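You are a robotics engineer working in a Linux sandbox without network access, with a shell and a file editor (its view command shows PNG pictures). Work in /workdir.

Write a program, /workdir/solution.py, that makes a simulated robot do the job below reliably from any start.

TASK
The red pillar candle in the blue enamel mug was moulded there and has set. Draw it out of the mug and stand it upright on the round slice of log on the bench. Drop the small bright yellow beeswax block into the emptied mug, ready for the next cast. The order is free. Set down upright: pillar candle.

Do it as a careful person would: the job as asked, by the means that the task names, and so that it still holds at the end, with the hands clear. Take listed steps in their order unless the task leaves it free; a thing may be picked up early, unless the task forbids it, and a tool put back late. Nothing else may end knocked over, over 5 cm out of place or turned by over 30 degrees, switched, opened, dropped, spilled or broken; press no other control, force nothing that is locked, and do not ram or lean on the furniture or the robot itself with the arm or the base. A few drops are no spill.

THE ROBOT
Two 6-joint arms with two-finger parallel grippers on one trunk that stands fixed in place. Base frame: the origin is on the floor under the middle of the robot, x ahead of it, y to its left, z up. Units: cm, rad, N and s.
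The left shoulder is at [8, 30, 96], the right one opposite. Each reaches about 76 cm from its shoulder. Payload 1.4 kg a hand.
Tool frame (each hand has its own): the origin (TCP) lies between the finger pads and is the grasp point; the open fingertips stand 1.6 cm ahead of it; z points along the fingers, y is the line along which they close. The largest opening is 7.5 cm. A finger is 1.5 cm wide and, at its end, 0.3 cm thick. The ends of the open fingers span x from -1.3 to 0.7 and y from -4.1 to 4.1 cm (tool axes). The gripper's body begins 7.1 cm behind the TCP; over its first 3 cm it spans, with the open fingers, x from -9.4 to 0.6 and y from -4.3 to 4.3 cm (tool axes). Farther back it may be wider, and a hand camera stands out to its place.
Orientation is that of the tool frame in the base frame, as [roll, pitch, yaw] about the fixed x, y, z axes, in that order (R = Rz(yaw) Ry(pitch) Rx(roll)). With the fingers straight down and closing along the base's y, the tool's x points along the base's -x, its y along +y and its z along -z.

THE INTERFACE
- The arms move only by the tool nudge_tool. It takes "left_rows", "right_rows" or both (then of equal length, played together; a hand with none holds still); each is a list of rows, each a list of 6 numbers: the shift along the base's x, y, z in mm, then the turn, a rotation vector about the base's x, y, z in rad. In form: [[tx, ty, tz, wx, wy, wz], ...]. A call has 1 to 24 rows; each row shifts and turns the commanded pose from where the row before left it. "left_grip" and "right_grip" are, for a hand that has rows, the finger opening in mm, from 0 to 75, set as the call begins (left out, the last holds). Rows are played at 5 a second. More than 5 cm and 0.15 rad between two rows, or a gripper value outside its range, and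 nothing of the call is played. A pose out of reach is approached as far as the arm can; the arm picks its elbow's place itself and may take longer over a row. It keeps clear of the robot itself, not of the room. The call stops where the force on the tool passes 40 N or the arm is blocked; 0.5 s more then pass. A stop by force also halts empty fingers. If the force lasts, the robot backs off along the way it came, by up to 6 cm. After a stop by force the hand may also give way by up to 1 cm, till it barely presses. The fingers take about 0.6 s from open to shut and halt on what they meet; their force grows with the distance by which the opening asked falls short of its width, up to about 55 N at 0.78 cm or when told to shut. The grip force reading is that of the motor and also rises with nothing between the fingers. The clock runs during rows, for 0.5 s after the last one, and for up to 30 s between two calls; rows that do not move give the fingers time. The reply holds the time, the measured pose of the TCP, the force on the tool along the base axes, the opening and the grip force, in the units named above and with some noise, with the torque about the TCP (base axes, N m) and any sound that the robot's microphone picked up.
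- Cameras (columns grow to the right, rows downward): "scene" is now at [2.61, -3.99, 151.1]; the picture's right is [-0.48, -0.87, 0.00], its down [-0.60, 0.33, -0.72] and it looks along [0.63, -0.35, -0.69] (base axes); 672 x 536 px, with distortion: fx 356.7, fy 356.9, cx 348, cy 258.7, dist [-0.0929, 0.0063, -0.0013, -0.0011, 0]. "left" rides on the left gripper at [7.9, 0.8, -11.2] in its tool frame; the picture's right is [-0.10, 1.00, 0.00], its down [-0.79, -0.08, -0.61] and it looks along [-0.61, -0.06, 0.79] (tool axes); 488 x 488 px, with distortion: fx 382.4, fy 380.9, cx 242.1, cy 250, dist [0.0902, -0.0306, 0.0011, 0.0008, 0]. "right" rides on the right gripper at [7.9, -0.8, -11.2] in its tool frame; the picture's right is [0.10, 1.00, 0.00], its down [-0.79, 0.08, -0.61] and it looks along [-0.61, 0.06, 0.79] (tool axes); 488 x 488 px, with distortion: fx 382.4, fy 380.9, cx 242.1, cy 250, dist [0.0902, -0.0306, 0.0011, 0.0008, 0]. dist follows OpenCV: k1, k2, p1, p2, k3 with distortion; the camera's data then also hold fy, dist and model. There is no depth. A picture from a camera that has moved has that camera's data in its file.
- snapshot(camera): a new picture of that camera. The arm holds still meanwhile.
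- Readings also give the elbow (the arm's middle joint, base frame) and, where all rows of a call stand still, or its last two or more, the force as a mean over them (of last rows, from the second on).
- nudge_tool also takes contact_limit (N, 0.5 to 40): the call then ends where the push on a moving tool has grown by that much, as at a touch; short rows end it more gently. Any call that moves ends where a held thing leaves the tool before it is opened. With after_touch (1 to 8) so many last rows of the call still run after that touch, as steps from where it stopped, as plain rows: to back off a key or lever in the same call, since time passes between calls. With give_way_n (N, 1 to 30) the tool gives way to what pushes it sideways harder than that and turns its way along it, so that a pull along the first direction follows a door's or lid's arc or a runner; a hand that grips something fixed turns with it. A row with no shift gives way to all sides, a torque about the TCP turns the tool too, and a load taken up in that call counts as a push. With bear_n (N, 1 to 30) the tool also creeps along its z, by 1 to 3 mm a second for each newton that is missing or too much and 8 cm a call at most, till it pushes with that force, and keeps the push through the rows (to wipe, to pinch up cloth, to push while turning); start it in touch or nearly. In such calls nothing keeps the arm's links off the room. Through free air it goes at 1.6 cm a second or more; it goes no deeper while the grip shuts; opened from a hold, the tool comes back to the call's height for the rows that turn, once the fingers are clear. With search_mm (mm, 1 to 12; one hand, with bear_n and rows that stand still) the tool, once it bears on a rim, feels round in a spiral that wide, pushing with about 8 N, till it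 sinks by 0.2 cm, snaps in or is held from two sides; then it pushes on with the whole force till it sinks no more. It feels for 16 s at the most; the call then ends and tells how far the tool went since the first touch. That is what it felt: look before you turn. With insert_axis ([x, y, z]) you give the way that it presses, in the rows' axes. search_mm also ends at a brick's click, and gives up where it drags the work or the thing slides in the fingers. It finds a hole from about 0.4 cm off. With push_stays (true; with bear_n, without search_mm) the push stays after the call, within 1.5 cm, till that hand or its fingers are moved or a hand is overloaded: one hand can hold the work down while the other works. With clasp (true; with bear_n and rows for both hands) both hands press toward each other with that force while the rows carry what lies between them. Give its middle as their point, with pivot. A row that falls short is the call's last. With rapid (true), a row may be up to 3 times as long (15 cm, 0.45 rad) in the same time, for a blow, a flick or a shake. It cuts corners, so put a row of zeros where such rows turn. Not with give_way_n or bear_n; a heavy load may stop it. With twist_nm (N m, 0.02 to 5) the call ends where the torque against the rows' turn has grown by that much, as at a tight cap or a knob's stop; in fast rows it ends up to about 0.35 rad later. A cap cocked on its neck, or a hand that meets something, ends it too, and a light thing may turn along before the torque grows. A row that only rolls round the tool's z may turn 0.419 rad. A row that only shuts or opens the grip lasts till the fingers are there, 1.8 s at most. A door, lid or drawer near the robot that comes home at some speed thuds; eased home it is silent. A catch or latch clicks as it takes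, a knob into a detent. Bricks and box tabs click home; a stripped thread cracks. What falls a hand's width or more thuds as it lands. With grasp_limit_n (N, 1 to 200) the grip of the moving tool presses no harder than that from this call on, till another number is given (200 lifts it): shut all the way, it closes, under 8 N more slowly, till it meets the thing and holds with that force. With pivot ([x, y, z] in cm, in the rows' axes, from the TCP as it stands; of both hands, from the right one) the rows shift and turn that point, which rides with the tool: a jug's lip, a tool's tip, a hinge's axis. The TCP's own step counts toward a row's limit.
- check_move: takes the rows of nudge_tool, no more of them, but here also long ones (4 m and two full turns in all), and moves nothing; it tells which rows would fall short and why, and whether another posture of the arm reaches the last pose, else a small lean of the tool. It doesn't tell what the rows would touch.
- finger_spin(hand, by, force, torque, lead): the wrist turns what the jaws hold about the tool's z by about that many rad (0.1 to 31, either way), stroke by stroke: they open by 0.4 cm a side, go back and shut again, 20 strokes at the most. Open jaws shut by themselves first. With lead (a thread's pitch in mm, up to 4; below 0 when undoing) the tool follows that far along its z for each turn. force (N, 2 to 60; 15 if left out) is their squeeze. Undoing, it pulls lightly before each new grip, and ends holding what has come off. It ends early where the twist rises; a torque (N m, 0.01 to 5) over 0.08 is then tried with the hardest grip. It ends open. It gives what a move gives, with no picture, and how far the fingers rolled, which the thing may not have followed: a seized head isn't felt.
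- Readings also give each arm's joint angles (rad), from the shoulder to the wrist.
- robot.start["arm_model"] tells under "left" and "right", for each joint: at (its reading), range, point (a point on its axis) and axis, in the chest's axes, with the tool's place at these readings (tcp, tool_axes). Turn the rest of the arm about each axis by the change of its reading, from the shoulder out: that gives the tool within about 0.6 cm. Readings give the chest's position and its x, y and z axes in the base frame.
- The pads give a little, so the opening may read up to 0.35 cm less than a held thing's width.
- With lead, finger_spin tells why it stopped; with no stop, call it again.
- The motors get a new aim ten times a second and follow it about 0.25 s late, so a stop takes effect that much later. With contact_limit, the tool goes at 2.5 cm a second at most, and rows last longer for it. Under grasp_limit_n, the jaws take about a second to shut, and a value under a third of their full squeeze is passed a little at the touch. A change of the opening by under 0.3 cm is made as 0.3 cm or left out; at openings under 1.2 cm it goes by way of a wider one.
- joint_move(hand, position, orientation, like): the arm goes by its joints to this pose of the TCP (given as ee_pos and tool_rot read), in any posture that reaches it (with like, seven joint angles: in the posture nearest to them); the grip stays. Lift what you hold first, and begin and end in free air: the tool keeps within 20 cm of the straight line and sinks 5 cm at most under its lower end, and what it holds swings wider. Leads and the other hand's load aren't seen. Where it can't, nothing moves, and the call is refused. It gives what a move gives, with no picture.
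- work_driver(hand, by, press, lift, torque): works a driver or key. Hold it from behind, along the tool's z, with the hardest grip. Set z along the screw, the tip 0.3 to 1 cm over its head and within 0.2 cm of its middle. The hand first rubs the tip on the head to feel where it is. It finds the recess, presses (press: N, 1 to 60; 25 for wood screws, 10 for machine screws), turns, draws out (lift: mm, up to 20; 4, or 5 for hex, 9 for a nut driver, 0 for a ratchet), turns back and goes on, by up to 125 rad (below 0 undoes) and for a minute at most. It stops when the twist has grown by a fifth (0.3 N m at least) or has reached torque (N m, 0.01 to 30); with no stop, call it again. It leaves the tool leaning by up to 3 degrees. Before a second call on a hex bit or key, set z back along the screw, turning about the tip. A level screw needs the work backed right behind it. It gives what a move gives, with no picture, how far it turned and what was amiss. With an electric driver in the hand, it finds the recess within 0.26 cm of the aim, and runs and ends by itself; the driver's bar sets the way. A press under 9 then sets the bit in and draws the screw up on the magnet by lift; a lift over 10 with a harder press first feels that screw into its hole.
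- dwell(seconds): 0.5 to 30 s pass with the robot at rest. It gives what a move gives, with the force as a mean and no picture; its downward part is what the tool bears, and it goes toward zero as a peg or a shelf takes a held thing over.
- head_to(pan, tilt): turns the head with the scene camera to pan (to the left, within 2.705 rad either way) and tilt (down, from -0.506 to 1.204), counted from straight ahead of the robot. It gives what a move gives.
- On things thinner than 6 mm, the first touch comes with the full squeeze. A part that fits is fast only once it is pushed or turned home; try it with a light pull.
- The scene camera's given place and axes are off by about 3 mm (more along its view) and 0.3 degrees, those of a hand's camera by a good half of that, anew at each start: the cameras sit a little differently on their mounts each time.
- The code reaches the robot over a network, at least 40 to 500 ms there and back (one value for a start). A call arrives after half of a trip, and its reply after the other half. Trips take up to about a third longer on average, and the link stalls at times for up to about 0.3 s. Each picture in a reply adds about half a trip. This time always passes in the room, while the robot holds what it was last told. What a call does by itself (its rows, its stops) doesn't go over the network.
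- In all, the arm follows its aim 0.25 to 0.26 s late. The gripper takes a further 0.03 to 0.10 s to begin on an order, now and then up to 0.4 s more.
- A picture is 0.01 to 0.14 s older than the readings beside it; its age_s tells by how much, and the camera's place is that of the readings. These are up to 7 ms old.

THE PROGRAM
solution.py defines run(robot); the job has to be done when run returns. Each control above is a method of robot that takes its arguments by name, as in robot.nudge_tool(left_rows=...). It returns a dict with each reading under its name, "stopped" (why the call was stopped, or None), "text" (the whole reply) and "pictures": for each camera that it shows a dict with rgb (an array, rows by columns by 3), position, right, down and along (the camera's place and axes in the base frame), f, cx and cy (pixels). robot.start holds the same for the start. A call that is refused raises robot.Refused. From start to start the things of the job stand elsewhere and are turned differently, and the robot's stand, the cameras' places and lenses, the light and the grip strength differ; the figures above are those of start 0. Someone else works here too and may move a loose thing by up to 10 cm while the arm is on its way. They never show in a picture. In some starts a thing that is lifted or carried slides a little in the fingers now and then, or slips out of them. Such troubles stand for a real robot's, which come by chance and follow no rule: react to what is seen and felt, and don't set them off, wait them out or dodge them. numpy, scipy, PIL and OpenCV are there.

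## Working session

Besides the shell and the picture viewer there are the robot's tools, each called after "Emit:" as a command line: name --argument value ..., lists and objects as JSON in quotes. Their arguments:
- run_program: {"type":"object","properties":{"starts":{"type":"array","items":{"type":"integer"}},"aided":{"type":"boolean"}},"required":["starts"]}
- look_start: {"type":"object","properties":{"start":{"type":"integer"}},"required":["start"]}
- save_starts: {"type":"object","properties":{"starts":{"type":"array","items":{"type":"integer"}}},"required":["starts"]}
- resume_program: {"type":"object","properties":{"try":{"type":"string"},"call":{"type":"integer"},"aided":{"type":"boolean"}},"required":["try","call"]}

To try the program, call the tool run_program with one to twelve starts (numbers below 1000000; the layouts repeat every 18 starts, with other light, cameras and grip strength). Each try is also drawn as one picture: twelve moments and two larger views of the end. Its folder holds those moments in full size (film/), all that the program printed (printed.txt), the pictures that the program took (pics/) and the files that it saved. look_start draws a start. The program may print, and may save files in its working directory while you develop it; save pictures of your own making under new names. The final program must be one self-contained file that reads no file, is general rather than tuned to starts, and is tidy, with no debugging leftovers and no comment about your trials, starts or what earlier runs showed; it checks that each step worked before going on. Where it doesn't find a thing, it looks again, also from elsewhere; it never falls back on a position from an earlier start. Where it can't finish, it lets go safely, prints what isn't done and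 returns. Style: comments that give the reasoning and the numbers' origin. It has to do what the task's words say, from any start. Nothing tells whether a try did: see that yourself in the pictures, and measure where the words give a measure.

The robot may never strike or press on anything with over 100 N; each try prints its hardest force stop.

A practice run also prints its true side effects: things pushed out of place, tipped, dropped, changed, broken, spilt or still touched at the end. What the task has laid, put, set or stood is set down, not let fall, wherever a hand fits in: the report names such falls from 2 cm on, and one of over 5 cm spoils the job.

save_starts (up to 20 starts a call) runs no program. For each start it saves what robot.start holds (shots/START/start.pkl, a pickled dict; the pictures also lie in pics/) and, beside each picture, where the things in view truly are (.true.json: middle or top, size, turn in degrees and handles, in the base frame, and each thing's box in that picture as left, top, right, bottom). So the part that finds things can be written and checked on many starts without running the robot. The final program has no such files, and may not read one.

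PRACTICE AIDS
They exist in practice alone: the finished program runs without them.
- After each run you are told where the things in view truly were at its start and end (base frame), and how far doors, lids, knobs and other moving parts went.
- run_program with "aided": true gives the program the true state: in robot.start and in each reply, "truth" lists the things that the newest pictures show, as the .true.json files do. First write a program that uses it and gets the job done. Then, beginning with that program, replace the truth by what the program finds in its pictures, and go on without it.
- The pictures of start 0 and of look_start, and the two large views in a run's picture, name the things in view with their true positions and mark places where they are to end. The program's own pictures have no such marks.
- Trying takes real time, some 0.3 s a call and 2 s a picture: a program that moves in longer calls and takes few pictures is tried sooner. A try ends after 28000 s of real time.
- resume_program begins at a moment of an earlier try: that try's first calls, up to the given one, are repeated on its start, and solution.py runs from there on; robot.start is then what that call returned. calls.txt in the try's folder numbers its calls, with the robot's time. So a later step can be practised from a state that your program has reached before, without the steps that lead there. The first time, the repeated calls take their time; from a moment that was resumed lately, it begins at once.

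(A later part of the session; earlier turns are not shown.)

```bash
cd /workdir; cat src/c_stub.py src/d_plan.py
```

```text
class View:
    def __init__(self,p): self.p=p
@dataclass
class Block:
    centre: np.ndarray
    frame: np.ndarray
    @property
    def height(self): return np.abs(self.frame[2])@BLOCK
    def corners(self): return np.array(list(itertools.product((-.5, .5), repeat=3))) * BLOCK @ self.frame.T + self.centre
@dataclass
class Scene:
    candle: np.ndarray
    mug: np.ndarray
    log: np.ndarray
    block: Block
    edge: float
    def posts(self, skip=()):
        posts={"log":[(*self.log[:2],LOG_RADIUS,BENCH+LOG_HEIGHT)],
               "mug":[(*self.mug[:2],MUG_RADIUS,RIM-2.5)], "rim":[(*self.mug[:2],MUG_RADIUS,RIM)],
               "candle":[(*self.candle[:2],CANDLE_RADIUS,self.candle[2]+CANDLE_HEIGHT+1)]}
        if self.block:
            b=self.block; top=b.centre[2]+np.abs(b.frame[2])@BLOCK/2
            posts["block"]=[(*(b.centre+s*b.frame[:,0])[:2],2.3,top) for s in (-1.5,1.5)]
        return [p for n,l in posts.items() if n not in skip for p in l]
    def unknown_near(self,place,frame): return 0
    def free_spots(self,radius,skip=()):
        return [np.array([x,y,BENCH]) for x in np.arange(self.edge+radius,75,2) for y in np.arange(-40,16,2)
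                if all(apart((x,y),p)>p[2]+radius for p in self.posts(skip))]
def truth_scene(things,edge):
    T={t['name']:t for t in things if t['centre'][2]>85}
    c=np.array(T['pillar candle']['centre'])-[0,0,7]
    m=T['enamel mug']; mug=np.array(m['centre'])-1.93*level(np.radians(m['yaw']))
    b=T.get('beeswax block')
    blk=b and Block(np.array(b['centre']),turn(np.radians(b['yaw'])*UP))
    return Scene(c,at_height(mug,92),at_height(T['plain log slice']['centre'],92),blk,edge)


# ---------------------------------------------------------------------------- planning

GRIP_DEPTH = 0.8      # the candle's axis lies this far behind the TCP, well onto the pads
CARRY_LOW = 96.0      # the carried candle's foot: 1 cm over the block, 2.6 cm over the log
CARRY_HIGH = RIM + 1.7
TRAVEL_FLOOR = 101.0  # a travelling hand stays above the mug, the jar and the tools on the bench


def clearance(place, frame, width, posts):
    """Least gap from the hand to upright cylinders (x, y, radius, top)."""
    balls = hand_balls(width)
    centres = balls[:, :3] @ frame.T + place
    gap = np.inf
    for x, y, radius, top in posts:
        beside = np.maximum(np.hypot(centres[:, 0] - x, centres[:, 1] - y) - radius, 0)
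        gap = min(gap, np.min(np.hypot(beside, np.maximum(centres[:, 2] - top, 0)) - balls[:, 3]))
    return gap


def headroom(place, frame, width=OPEN, tips=True):
    """Height of the hand's lowest point, with or without the fingers' front halves."""
    balls = hand_balls(width)
    balls = balls if tips else balls[balls[:, 2] < -3]
    return np.min(balls[:, :3] @ frame[2] + place[2] - balls[:, 3])


def crowding(poses, scene, skip, width=OPEN):
    """A cost for hand poses close to the bench or to things; infinite where they would touch."""
    cost = 0.0
    for place, frame in poses:
        gap = min(clearance(place, frame, width, scene.posts(skip)),
                  headroom(place, frame, width, tips=False) - BENCH - 0.5)
        if gap < 0.4:
            return np.inf
        cost = max(cost, 2 * max(0, 2.5 - gap) ** 2 + 6 * scene.unknown_near(place, frame))
    return cost


def candle_grip(foot, heading, pitch, below):
    """The hand's pose on a candle that stands at foot, held so far below its top."""
    return foot + (CANDLE_HEIGHT - below) * UP + GRIP_DEPTH * level(heading), tool(heading, pitch)


def backed_off(pose, distance):
    """A candle grip drawn back and a little up, which keeps the camera off the bench."""
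    place, frame = pose
    back = -at_height(frame[:, 2], 0) / np.hypot(*frame[:2, 2])
    return place + distance * (back + 0.25 * UP), frame


def carry_route(start, end, mug):
    """Places of the candle's foot on its way: high only where it has to clear the mug."""
    route = []
    for share in np.linspace(0, 1, int(apart(start, end) / 1.5) + 2):
        spot = start + share * (end - start)
        beyond = apart(spot, mug) - (MUG_RADIUS + CANDLE_RADIUS + 1.5)
        route.append(at_height(spot, np.clip(CARRY_HIGH - 2 * beyond, CARRY_LOW, CARRY_HIGH)))
    return route


@dataclass
class Carry:
    cost: float
    arm: Arm
    pitch: float
    below: float
    headings: tuple
    target: np.ndarray


def plan_carry(arms, scene, start, target):
    """The best way for one arm to take the candle from start to target, or None.

    The candle stays upright, so one pitch has to serve all the way. A flat hand reaches farthest,
    but its camera hangs just over the bench; 25 degrees is comfortable, 6 the least that clears.
    """
    route = carry_route(start, target, scene.mug)
    best = None
    for arm, pitch, below in itertools.product(arms, (25, 20, 16, 12, 9, 6), (3.3, 2.3)):
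        cost = (25 - pitch) ** 2 / 30 + 2 * (3.3 - below)
        pitch, headings = np.radians(pitch), []
        for foot, above in ((start, route[0]), (target, route[-1])):
            options = [(np.inf, 0.0)]
            for swerve in (0, 0.2, -0.2, 0.4, -0.4):
                if best and cost + 12 * swerve ** 2 >= best.cost:
                    break
                heading = arm.heading_to(foot) + swerve
                # The extra 0.5 cm is room for the hand camera's corrections.
                grip = candle_grip(foot, heading, pitch, below)
                if arm.solve(*candle_grip(above + 0.5 * level(heading), heading, pitch, below)) is None:
                    continue
                near = crowding([backed_off(grip, d) for d in (0, 4, 8)], scene, ("candle", "rim"))
                options.append((near + 12 * swerve ** 2, heading))
            extra, heading = min(options)
            cost += extra
            headings.append(heading)
        if cost < (best.cost if best else np.inf):
            turning = np.linspace(*headings, len(route))
            if all(arm.solve(*candle_grip(spot, heading, pitch, below)) is not None
                   for spot, heading in zip(route, turning)):
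                best = Carry(cost, arm, pitch, below, tuple(headings), target)
    return best


def plan_candle(arms, scene):
    """Straight onto the log if one arm does that with ease, else by way of a free spot.

    The mug and the log can each lie at the limit of a different arm. Then one arm stands the
    candle on the bench between the shoulders, and the other takes it on in the next round.
    """
    goal = at_height(scene.log, BENCH + LOG_HEIGHT)
    best = plan_carry(arms, scene, scene.candle, goal)
    detour = 14.0
    if best and best.cost < detour:
        return best
    spots = scene.free_spots(CANDLE_RADIUS + 2.5, skip=("candle",))
    spots.sort(key=lambda spot: max(apart(spot, arm.base) for arm in arms))
    for spot in [spot for spot in spots if apart(spot, scene.candle) > 5][:4]:
        first = plan_carry(arms, scene, scene.candle, spot)
        second = first and plan_carry(arms, scene, spot, goal)
        if second and (best is None or first.cost + second.cost + detour < best.cost):
            first.cost += second.cost + detour
            best = first
    return best


@dataclass
class Pick:
    cost: float
    arm: Arm
    size: float           # the block's size between the jaws
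    opening: float
    place: np.ndarray
    frame: np.ndarray
    drop_pitch: float = 0.0
    lay: tuple = None     # the hand's pose that lays the block down anew, if it has to be turned


def block_grip(block, frame, opening, along):
    """Where the TCP goes on the block: along is 1 toward its far end, -1 toward its near end."""
    ahead = level(np.arctan2(-frame[0, 1], frame[1, 1]))
    length = np.abs(ahead @ block.frame) @ BLOCK
    place = block.centre + along * max(0, length / 2 - 1.8) * ahead + (block.height / 2 - 1.2) * UP
    return place + max(0, BENCH + 0.55 - headroom(place, frame, opening)) * UP


def block_picks(arms, scene, block, along):
    """All the grips that reach the block."""
    for arm, axis, sign in itertools.product(arms, range(3), (1, -1)):
        across = sign * block.frame[:, axis]
        heading = np.arctan2(-across[0], across[1])
        aside = wrap(heading - arm.heading_to(block.centre))
        if abs(across[2]) > 0.5 or abs(aside) > 1.65 or apart(block.centre, arm.base) > 70:
            continue
        # Leaning the jaws by 11 degrees gains 4 cm of reach across the arm's line, or 1 cm of room
        # beside the mug; a smaller opening gains room too.
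        for lean, pitch in itertools.product((0, 0.2, -0.2), np.radians(range(38, 80, 4))):
            frame = turn(lean * level(heading)) @ tool(heading, pitch)
            options = []
            for spare, extra in ((2.6, 0.0), (1.6, 2.0)):
                opening = min(OPEN, BLOCK[axis] + spare)
                place = block_grip(block, frame, opening, along)
                way_in = [(place - d * frame[:, 2], frame) for d in (0, 3, 7)]
                cost = (crowding(way_in, scene, ("block",), opening) + extra + 25 * abs(lean)
                        + abs(aside) + 2 * (along < 0))
                options.append(Pick(cost, arm, BLOCK[axis], opening, place, frame))
            pick = min(options, key=lambda option: option.cost)
            if pick.cost < np.inf and arm.solve(
                    pick.place + 0.5 * level(arm.heading_to(pick.place)), frame) is not None:
                yield pick


def offer(corners, frame):
    """Where the TCP goes to let the block go, from the middle of the mug's mouth.

    corners are the held block's, in the tool frame. The hand goes as low as leaves the part that is
    inside no longer than 4.6 cm, of the 6.4 cm that the bore offers a thing of this width, with the
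    fingers 0.7 cm over the rim and the camera 1.2 cm over the bench. That part is centred.
    """
    corners = corners @ frame.T
    shares = np.linspace(0, 1, 21)[:, None]
    points = np.vstack([a + shares * (b - a) for a, b in itertools.combinations(corners, 2)])
    heading = np.arctan2(frame[1, 2], frame[0, 2])
    ways = np.array([level(heading), level(heading + np.pi / 2)])
    lowest = max(1.8, 1.2 - MUG_HEIGHT - headroom(np.zeros(3), frame))
    for height in lowest + np.arange(0, 4, 0.2):
        inside = points[points[:, 2] < max(0.3 - height, points[:, 2].min() + 2)] @ ways.T
        if np.ptp(inside[:, 0]) < 4.6 or height > -points[:, 2].min() - 1.7:
            break
    return height * UP - (inside.max(axis=0) + inside.min(axis=0)) / 2 @ ways


def plan_drop(arms, scene, block):
    """The grip that brings the block most nearly end first over the mug, or None.

    Lying flat, the block's diagonal is 7.0 cm and the mug's bore about 7.4 cm, so it could jam.
    Taken steeply by its far end and offered with a flat hand, it hangs below the fingers at the
    difference of the two pitches.
    """
    options = []
    for pick, pitch in itertools.product(block_picks(arms, scene, block, along=1), (1, 5, 9, 13, 18)):
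        frame = tool(pick.arm.heading_to(scene.mug), np.radians(pitch))
        slope = np.degrees(np.arcsin(min(1, abs(frame[2] @ pick.frame.T @ block.frame[:, 0]))))
        if slope > 36:
            cost = pick.cost + max(0, 65 - slope) ** 2 / 50 + max(0, 13 - pitch) ** 2 / 30
            options.append(replace(pick, cost=cost, drop_pitch=np.radians(pitch)))
    for pick in sorted(options, key=lambda option: option.cost):
        heading = pick.arm.heading_to(scene.mug)
        frame = tool(heading, pick.drop_pitch)
        place = at_height(scene.mug, RIM) + offer((block.corners() - pick.place) @ pick.frame, frame)
        if (clearance(place, frame, pick.opening, scene.posts(("block", "rim", "mug"))) > 0.5
                and pick.arm.solve(at_height(place, RIM + 6) + 0.5 * level(heading), frame) is not None):
            return pick
    return None


def plan_block(arms, scene):
    """Straight into the mug if the block lies well, else first turned or drawn nearer."""
    block = scene.block
    best = plan_drop(arms, scene, block)
    detour = 14.0
    if best and best.cost < detour + 6:
        return best
    picks = [pick for along in (0, -1) for pick in block_picks(arms, scene, block, along)]
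    picks = sorted(picks, key=lambda pick: pick.cost)[:20]
    spots = scene.free_spots(4.5, skip=("block",))
    spots = [spot for spot in spots if 3 < apart(spot, block.centre) < 14]
    spots.sort(key=lambda spot: min(apart(spot, arm.base) for arm in arms)
               + 0.3 * apart(spot, block.centre))
    for spot, angle in itertools.product([block.centre] + spots[:2], (0, 0.5, -0.5, 0.9, -0.9)):
        swing = turn(angle * UP)
        laid = Block(at_height(spot, block.centre[2]), swing @ block.frame)
        then = plan_drop(arms, scene, laid)
        for pick in picks if then else ():
            place, frame = laid.centre + swing @ (pick.place - block.centre), swing @ pick.frame
            cost = (then.cost + pick.cost + detour
                    + crowding([(place, frame)], scene, ("block",), pick.opening))
            if (cost < (best.cost if best else np.inf)
                    and pick.arm.solve(place + 1.5 * UP, frame) is not None):
                best = replace(pick, cost=cost, lay=(place, frame))
    return best
```

```bash
cd /workdir; cat src/e_job.py src/z_aided.py; cat t4.py sheet.py mont.py
```

```text
# ---------------------------------------------------------------------------- the job

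class Job:
    def __init__(self, robot):
        self.robot = robot
        self.arms = [Arm(robot, "left"), Arm(robot, "right")]
        self.scene = None

    # Getting about

    @staticmethod
    def tucked(arm, heading, height=109.0):
        """A folded posture that can swing about in front of the bench."""
        return arm.solve(at_height(arm.base + 32 * level(heading), height), tool(heading, 0.7))

    def travel(self, arm, goal):
        """Go to a posture by the joints: directly if that is clear, else folded up in between."""
        ends = [arm.forward(arm.posture), arm.forward(goal)]
        posts = self.scene.posts() if self.scene else []
        floor = min([TRAVEL_FLOOR] + [headroom(*end) for end in ends]) - 0.5
        gap = min([3.0] + [clearance(*end, OPEN, posts) for end in ends]) - 0.3
        first, last = (arm.heading_to(place) for place, _ in ends)
        for stops in ([], [self.tucked(arm, last)], [self.tucked(arm, first)],
                      [self.tucked(arm, first), self.tucked(arm, last)],
                      [self.tucked(arm, first, 120), self.tucked(arm, last, 120)]):
            stops = [arm.posture, *stops, goal]
            path = [step for pair in zip(stops, stops[1:]) for step in arm.arc(*pair)]
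            if all(headroom(*pose) > floor and clearance(*pose, OPEN, posts) > gap
                   for pose in map(arm.forward, path)):
                break
        arm.play(path, trim=np.zeros(6))

    @staticmethod
    def raised(arm, place, frame):
        """A posture over this pose with the hand at travelling height, drawn in as reach needs."""
        place = place + max(0, TRAVEL_FLOOR - headroom(place, frame)) * UP
        for inward in range(25):
            posture = arm.solve(place - inward * level(arm.heading_to(place)), frame, lean=0.3)
            if posture is not None:
                return posture
        raise Setback("the %s arm finds no way up" % arm.side)

    def approach(self, arm, place, frame, opening=OPEN):
        self.travel(arm, self.raised(arm, place, frame))
        arm.glide(place, frame, step=2.5, lean=0.5, grip=opening)
        arm.settle(0.5)

    def park(self, arm):
        """Swing the arm outward, where it hides nothing from the head camera."""
        goal = self.tucked(arm, 0.6 * np.sign(arm.base[1]))
        if np.abs(goal - arm.posture).max() > 0.01:
            self.travel(arm, goal)

    def withdraw(self, arm, place, frame):
        """Draw the open hand back to this pose, then rise to travelling height."""
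        arm.glide(place, frame, lean=0.5)
        arm.play(arm.arc(arm.posture, self.raised(arm, place, frame)))

    # The candle

    def move_candle(self):
        plan = plan_candle(self.arms, self.scene)
        if plan is None:
            raise Setback("no arm can carry the candle to the log")
        arm, foot = plan.arm, self.scene.candle
        heading = plan.headings[0]
        grip = candle_grip(foot, heading, plan.pitch, plan.below)
        self.approach(arm, *backed_off(grip, 11))
        for distance in (6.5, 3.5, 0):
            self.note('candle', arm, arm.look())
            arm.glide(*backed_off(grip, distance), step=1)
            arm.settle()
        arm.grip(0)
        self.note('candle held', arm, arm.look())
        try:
            arm.play([arm.posture] * 5, load=CANDLE_WEIGHT)
            route = carry_route(foot, plan.target, self.scene.mug)
            for z in np.linspace(foot[2], route[0][2], int((route[0][2] - foot[2]) / 3) + 2)[1:]:
                arm.glide(*candle_grip(at_height(foot, z), heading, plan.pitch, plan.below), step=0.8)
                arm.settle(0.5, 2)
            self.note('candle held', arm, arm.look())
            self.note('scene', arm, self.robot.snapshot(camera='scene'))
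            path = [arm.posture]
            for spot, heading in zip(route, np.linspace(*plan.headings, len(route))):
                path.append(arm.solve(*candle_grip(spot, heading, plan.pitch, plan.below), path[-1]))
            arm.play(path)
            arm.settle(0.4)
            self.note('candle held', arm, arm.look())
            self.note('scene', arm, self.robot.snapshot(camera='scene'))
            grip = candle_grip(plan.target, heading, plan.pitch, plan.below)
            arm.glide(grip[0] + 0.8 * UP, step=0.6)
            arm.settle(0.3)
            arm.glide(grip[0] - 0.4 * UP, step=0.4)
            arm.play([arm.posture] * 8, load=0.0, trim=np.zeros(6))
            self.note('candle down', arm, arm.look())
            arm.relax()
        finally:
            arm.grip(OPEN)
            self.withdraw(arm, *backed_off(arm.forward(arm.posture), 9))

    # The block

    def move_block(self):
        plan = plan_block(self.arms, self.scene)
        if plan is None:
            raise Setback("no arm can take the block")
        arm, block = plan.arm, self.scene.block
        print('block plan', plan.size, plan.opening, plan.frame[2], np.degrees(plan.drop_pitch), plan.lay is not None)
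        self.approach(arm, plan.place - 7.5 * plan.frame[:, 2], plan.frame, plan.opening)
        for distance in (4, 0):
            self.note('block', arm, arm.look())
            arm.glide(plan.place - distance * plan.frame[:, 2], plan.frame, step=1, lean=0.3)
            arm.settle()
        self.note('block', arm, arm.look())
        arm.grip(0)
        self.note('block held', arm, arm.look())
        if plan.lay:
            try:
                arm.glide(plan.place - 1.5 * plan.frame[:, 2], step=0.8, load=BLOCK_WEIGHT)
                arm.glide(plan.lay[0] + 1.2 * UP, plan.lay[1])
                arm.settle(0.3)
                arm.glide(plan.lay[0] - 0.2 * UP, step=0.5, load=0.0)
                arm.relax()
            finally:
                arm.grip(plan.opening)
                place, frame = arm.forward(arm.posture)
                self.withdraw(arm, place - 5 * frame[:, 2], frame)
            return
        mug = self.scene.mug
        heading = arm.heading_to(mug)
        frame = tool(heading, plan.drop_pitch)
        corners = (block.corners() - plan.place) @ plan.frame
        try:
            arm.glide(plan.place + 2.5 * UP, lean=0.3, step=1, load=BLOCK_WEIGHT)
            arm.glide(at_height(plan.place, RIM + 6.5), tool(arm.heading_to(plan.place), 0.5), lean=0.3)
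            arm.glide(at_height(mug, RIM + 6.5) - 8 * level(heading), tool(heading, 0.5), lean=0.3)
            arm.settle(0.4)
            self.note('mug far', arm, arm.look())
            release = at_height(mug, RIM) + offer(corners, frame)
            low = -(corners @ frame[2]).min()
            arm.glide(at_height(release, RIM + low + 1.5) - 4 * level(heading), frame)
            arm.settle()
            self.note('mug mid', arm, arm.look())
            arm.glide(at_height(release, RIM + low + 1), frame)
            arm.settle()
            self.note('mug over', arm, arm.look())
            arm.glide(release, frame, step=0.6)
            arm.settle(0.3, 1)
        finally:
            arm.grip(plan.opening)
            arm.play([arm.posture], load=0.0)
            place, frame = arm.forward(arm.posture)
            self.withdraw(arm, place + 3 * UP - 3 * level(heading), frame)

import pickle
np.set_printoptions(precision=2,suppress=True,linewidth=170)
class Rec:
    def __init__(s,r): s.r=r; s.start=r.start; s.T={}; s.last=None; s.upd(r.start); s.n=0
    def upd(s,o):
        for t in o.get('truth',[]):
            if t['centre'][2]>85 or t['name']!='beeswax block': s.T[t['name']]=t
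    def __getattr__(s,n):
        if n=='Refused': return s.r.Refused
        def f(**k):
            o=getattr(s.r,n)(**k); s.upd(o); s.n+=1
            if n=='snapshot': s.last=o
            if o.get('stopped'): print('   STOP',s.n,o['stopped'])
            if 'sound' in o.get('text','').lower() or 'heard' in o.get('text','').lower(): print('   SND',[l for l in o['text'].split('\n') if 'sound' in l.lower() or 'heard' in l.lower()])
            return o
        return f
def run(robot):
    import sys; sys.stdout=open('out.txt','w',buffering=1)
    r=Rec(robot); job=Job(r); log=[]
    def note(tag,arm,v):
        pic=list(r.last['pictures'].items())[0]
        log.append(dict(tag=tag,side=arm and arm.side,cam=pic[0],pic=pic[1],truth=dict(r.T),fresh=[t['name'] for t in r.last['truth']],pose=arm and arm.pose(),width=arm and arm.width()))
        c=r.T.get('pillar candle'); b=r.T.get('beeswax block'); m=r.T.get('enamel mug')
        if tag!='survey' and 'held' not in tag and 'down' not in tag: return
        print(r.n,tag,*( (arm.side[0],arm.pose()[0],'w',arm.width()) if arm else ()),'C',c['centre'],c['tilt'],'M',m['centre'],'B',b and (b['centre'],b['yaw'],b['tilt']),'L',r.T['plain log slice']['centre'][:2])
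    job.note=note
    for arm in job.arms: job.park(arm)
    r.head_to(pan=-0.1,tilt=0.75)
    try:
      for i in range(7):
        note('survey',None,r.snapshot(camera='scene'))
        edge=r.T['wicked candle jar']['centre'][0]-10 if 'electric branding iron' not in r.T else r.T['electric branding iron']['centre'][0]-29.2
        job.scene=sc=truth_scene(list(r.T.values()),edge)
        if r.T['pillar candle']['tilt']>20: print('FALLEN');break
        try:
            if apart(sc.candle,sc.log)>2: job.move_candle()
            elif apart(sc.block.centre,sc.mug)>3: job.move_block()
            else: print('DONE'); break
        except Setback as e: print('setback',e)
        for arm in job.arms: job.park(arm)
    finally:
      pickle.dump(log,open('log.pkl','wb'))
exec(''.join(open(f'/workdir/src/{n}.py').read() for n in ('a_head','b_arm','c_stub','d_plan')))
import pickle,time,json
np.set_printoptions(precision=1,suppress=True,linewidth=150)
class R: pass
for s in range(18):
  r=R(); r.start=pickle.load(open(f'/workdir/shots/{s}/start.pkl','rb'))
  arms=[Arm(r,'left'),Arm(r,'right')]
  sc=truth_scene(json.load(open(f'shots/{s}/pics/000_scene.true.json'))['things'],45 if s==0 else 55 if s in (1,3,13,17) else 50)
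  t=time.time();out=f'{s}: '
  for i in range(3):
    p=plan_candle(arms,sc)
    if p is None: out+='NONE';break
    out+=f'{p.arm.side[0]} c={p.cost:.0f} p={np.degrees(p.pitch):.0f} b={p.below} sw={np.degrees([p.headings[0]-p.arm.heading_to(sc.candle),p.headings[1]-p.arm.heading_to(p.target)])} to {p.target[:2]}; '
    sc.candle=p.target
    if apart(p.target,sc.log)<1: break
  out+=' || '
  for i in range(2):
   if sc.block:
    p=plan_block(arms,sc)
    if p is None: out+='NONE';break
    out+=f'{p.arm.side[0]} c={p.cost:.0f} sz{p.size} op{p.opening:.1f} p={np.degrees(np.arctan2(-p.frame[2,2],-p.frame[2,0])):.0f} lean={np.degrees(np.arcsin(p.frame[2,1])):.0f} drop={np.degrees(p.drop_pitch):.0f} '
    if not p.lay: break
    sw=p.lay[1]@p.frame.T; sc.block=Block(p.lay[0]+sw@(sc.block.centre-p.place),sw@sc.block.frame)
    out+=f'lay {sc.block.centre[:2]} {np.degrees(turn_between(p.frame,p.lay[1]))[2]:.0f}; '
  print(out,f'{time.time()-t:.1f}s')
import sys,pickle,cv2,numpy as np
from mont import mont
ims=[]
for run in sys.argv[3:]:
  for i,e in enumerate(pickle.load(open(run+'/log.pkl','rb'))):
    if any(e['tag'].startswith(t) for t in sys.argv[2].split(',')):
        im=np.ascontiguousarray(e['pic']['rgb'][...,::-1])
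        if e['cam']=='scene': im=np.ascontiguousarray(im[60:400,160:500])
        else: im=np.ascontiguousarray(im[::-1,::-1])
        cv2.putText(im,f"{run[-8:]} {i} {e['tag']}",(4,20),0,0.6,(0,255,0),2); ims.append(im)
mont('pics/z.png',ims,int(sys.argv[1]),320)
import sys,cv2,numpy as np
def mont(out,files,cols=4,h=488):
    ims=[]
    for f in files:
        im=cv2.imread(f) if isinstance(f,str) else f
        im=cv2.resize(im,(int(im.shape[1]*h/im.shape[0]),h),interpolation=cv2.INTER_CUBIC)
        if isinstance(f,str): cv2.putText(im,f[-34:],(4,14),0,0.5,(0,255,0),1)
        ims.append(im)
    w=max(i.shape[1] for i in ims)
    ims=[np.pad(i,((0,0),(0,w-i.shape[1]),(0,0))) for i in ims]
    while len(ims)%cols: ims.append(np.zeros_like(ims[0]))
    cv2.imwrite(out,np.vstack([np.hstack(ims[i:i+cols]) for i in range(0,len(ims),cols)]))
if __name__=='__main__': mont(sys.argv[1],sys.argv[3:],int(sys.argv[2]))
```

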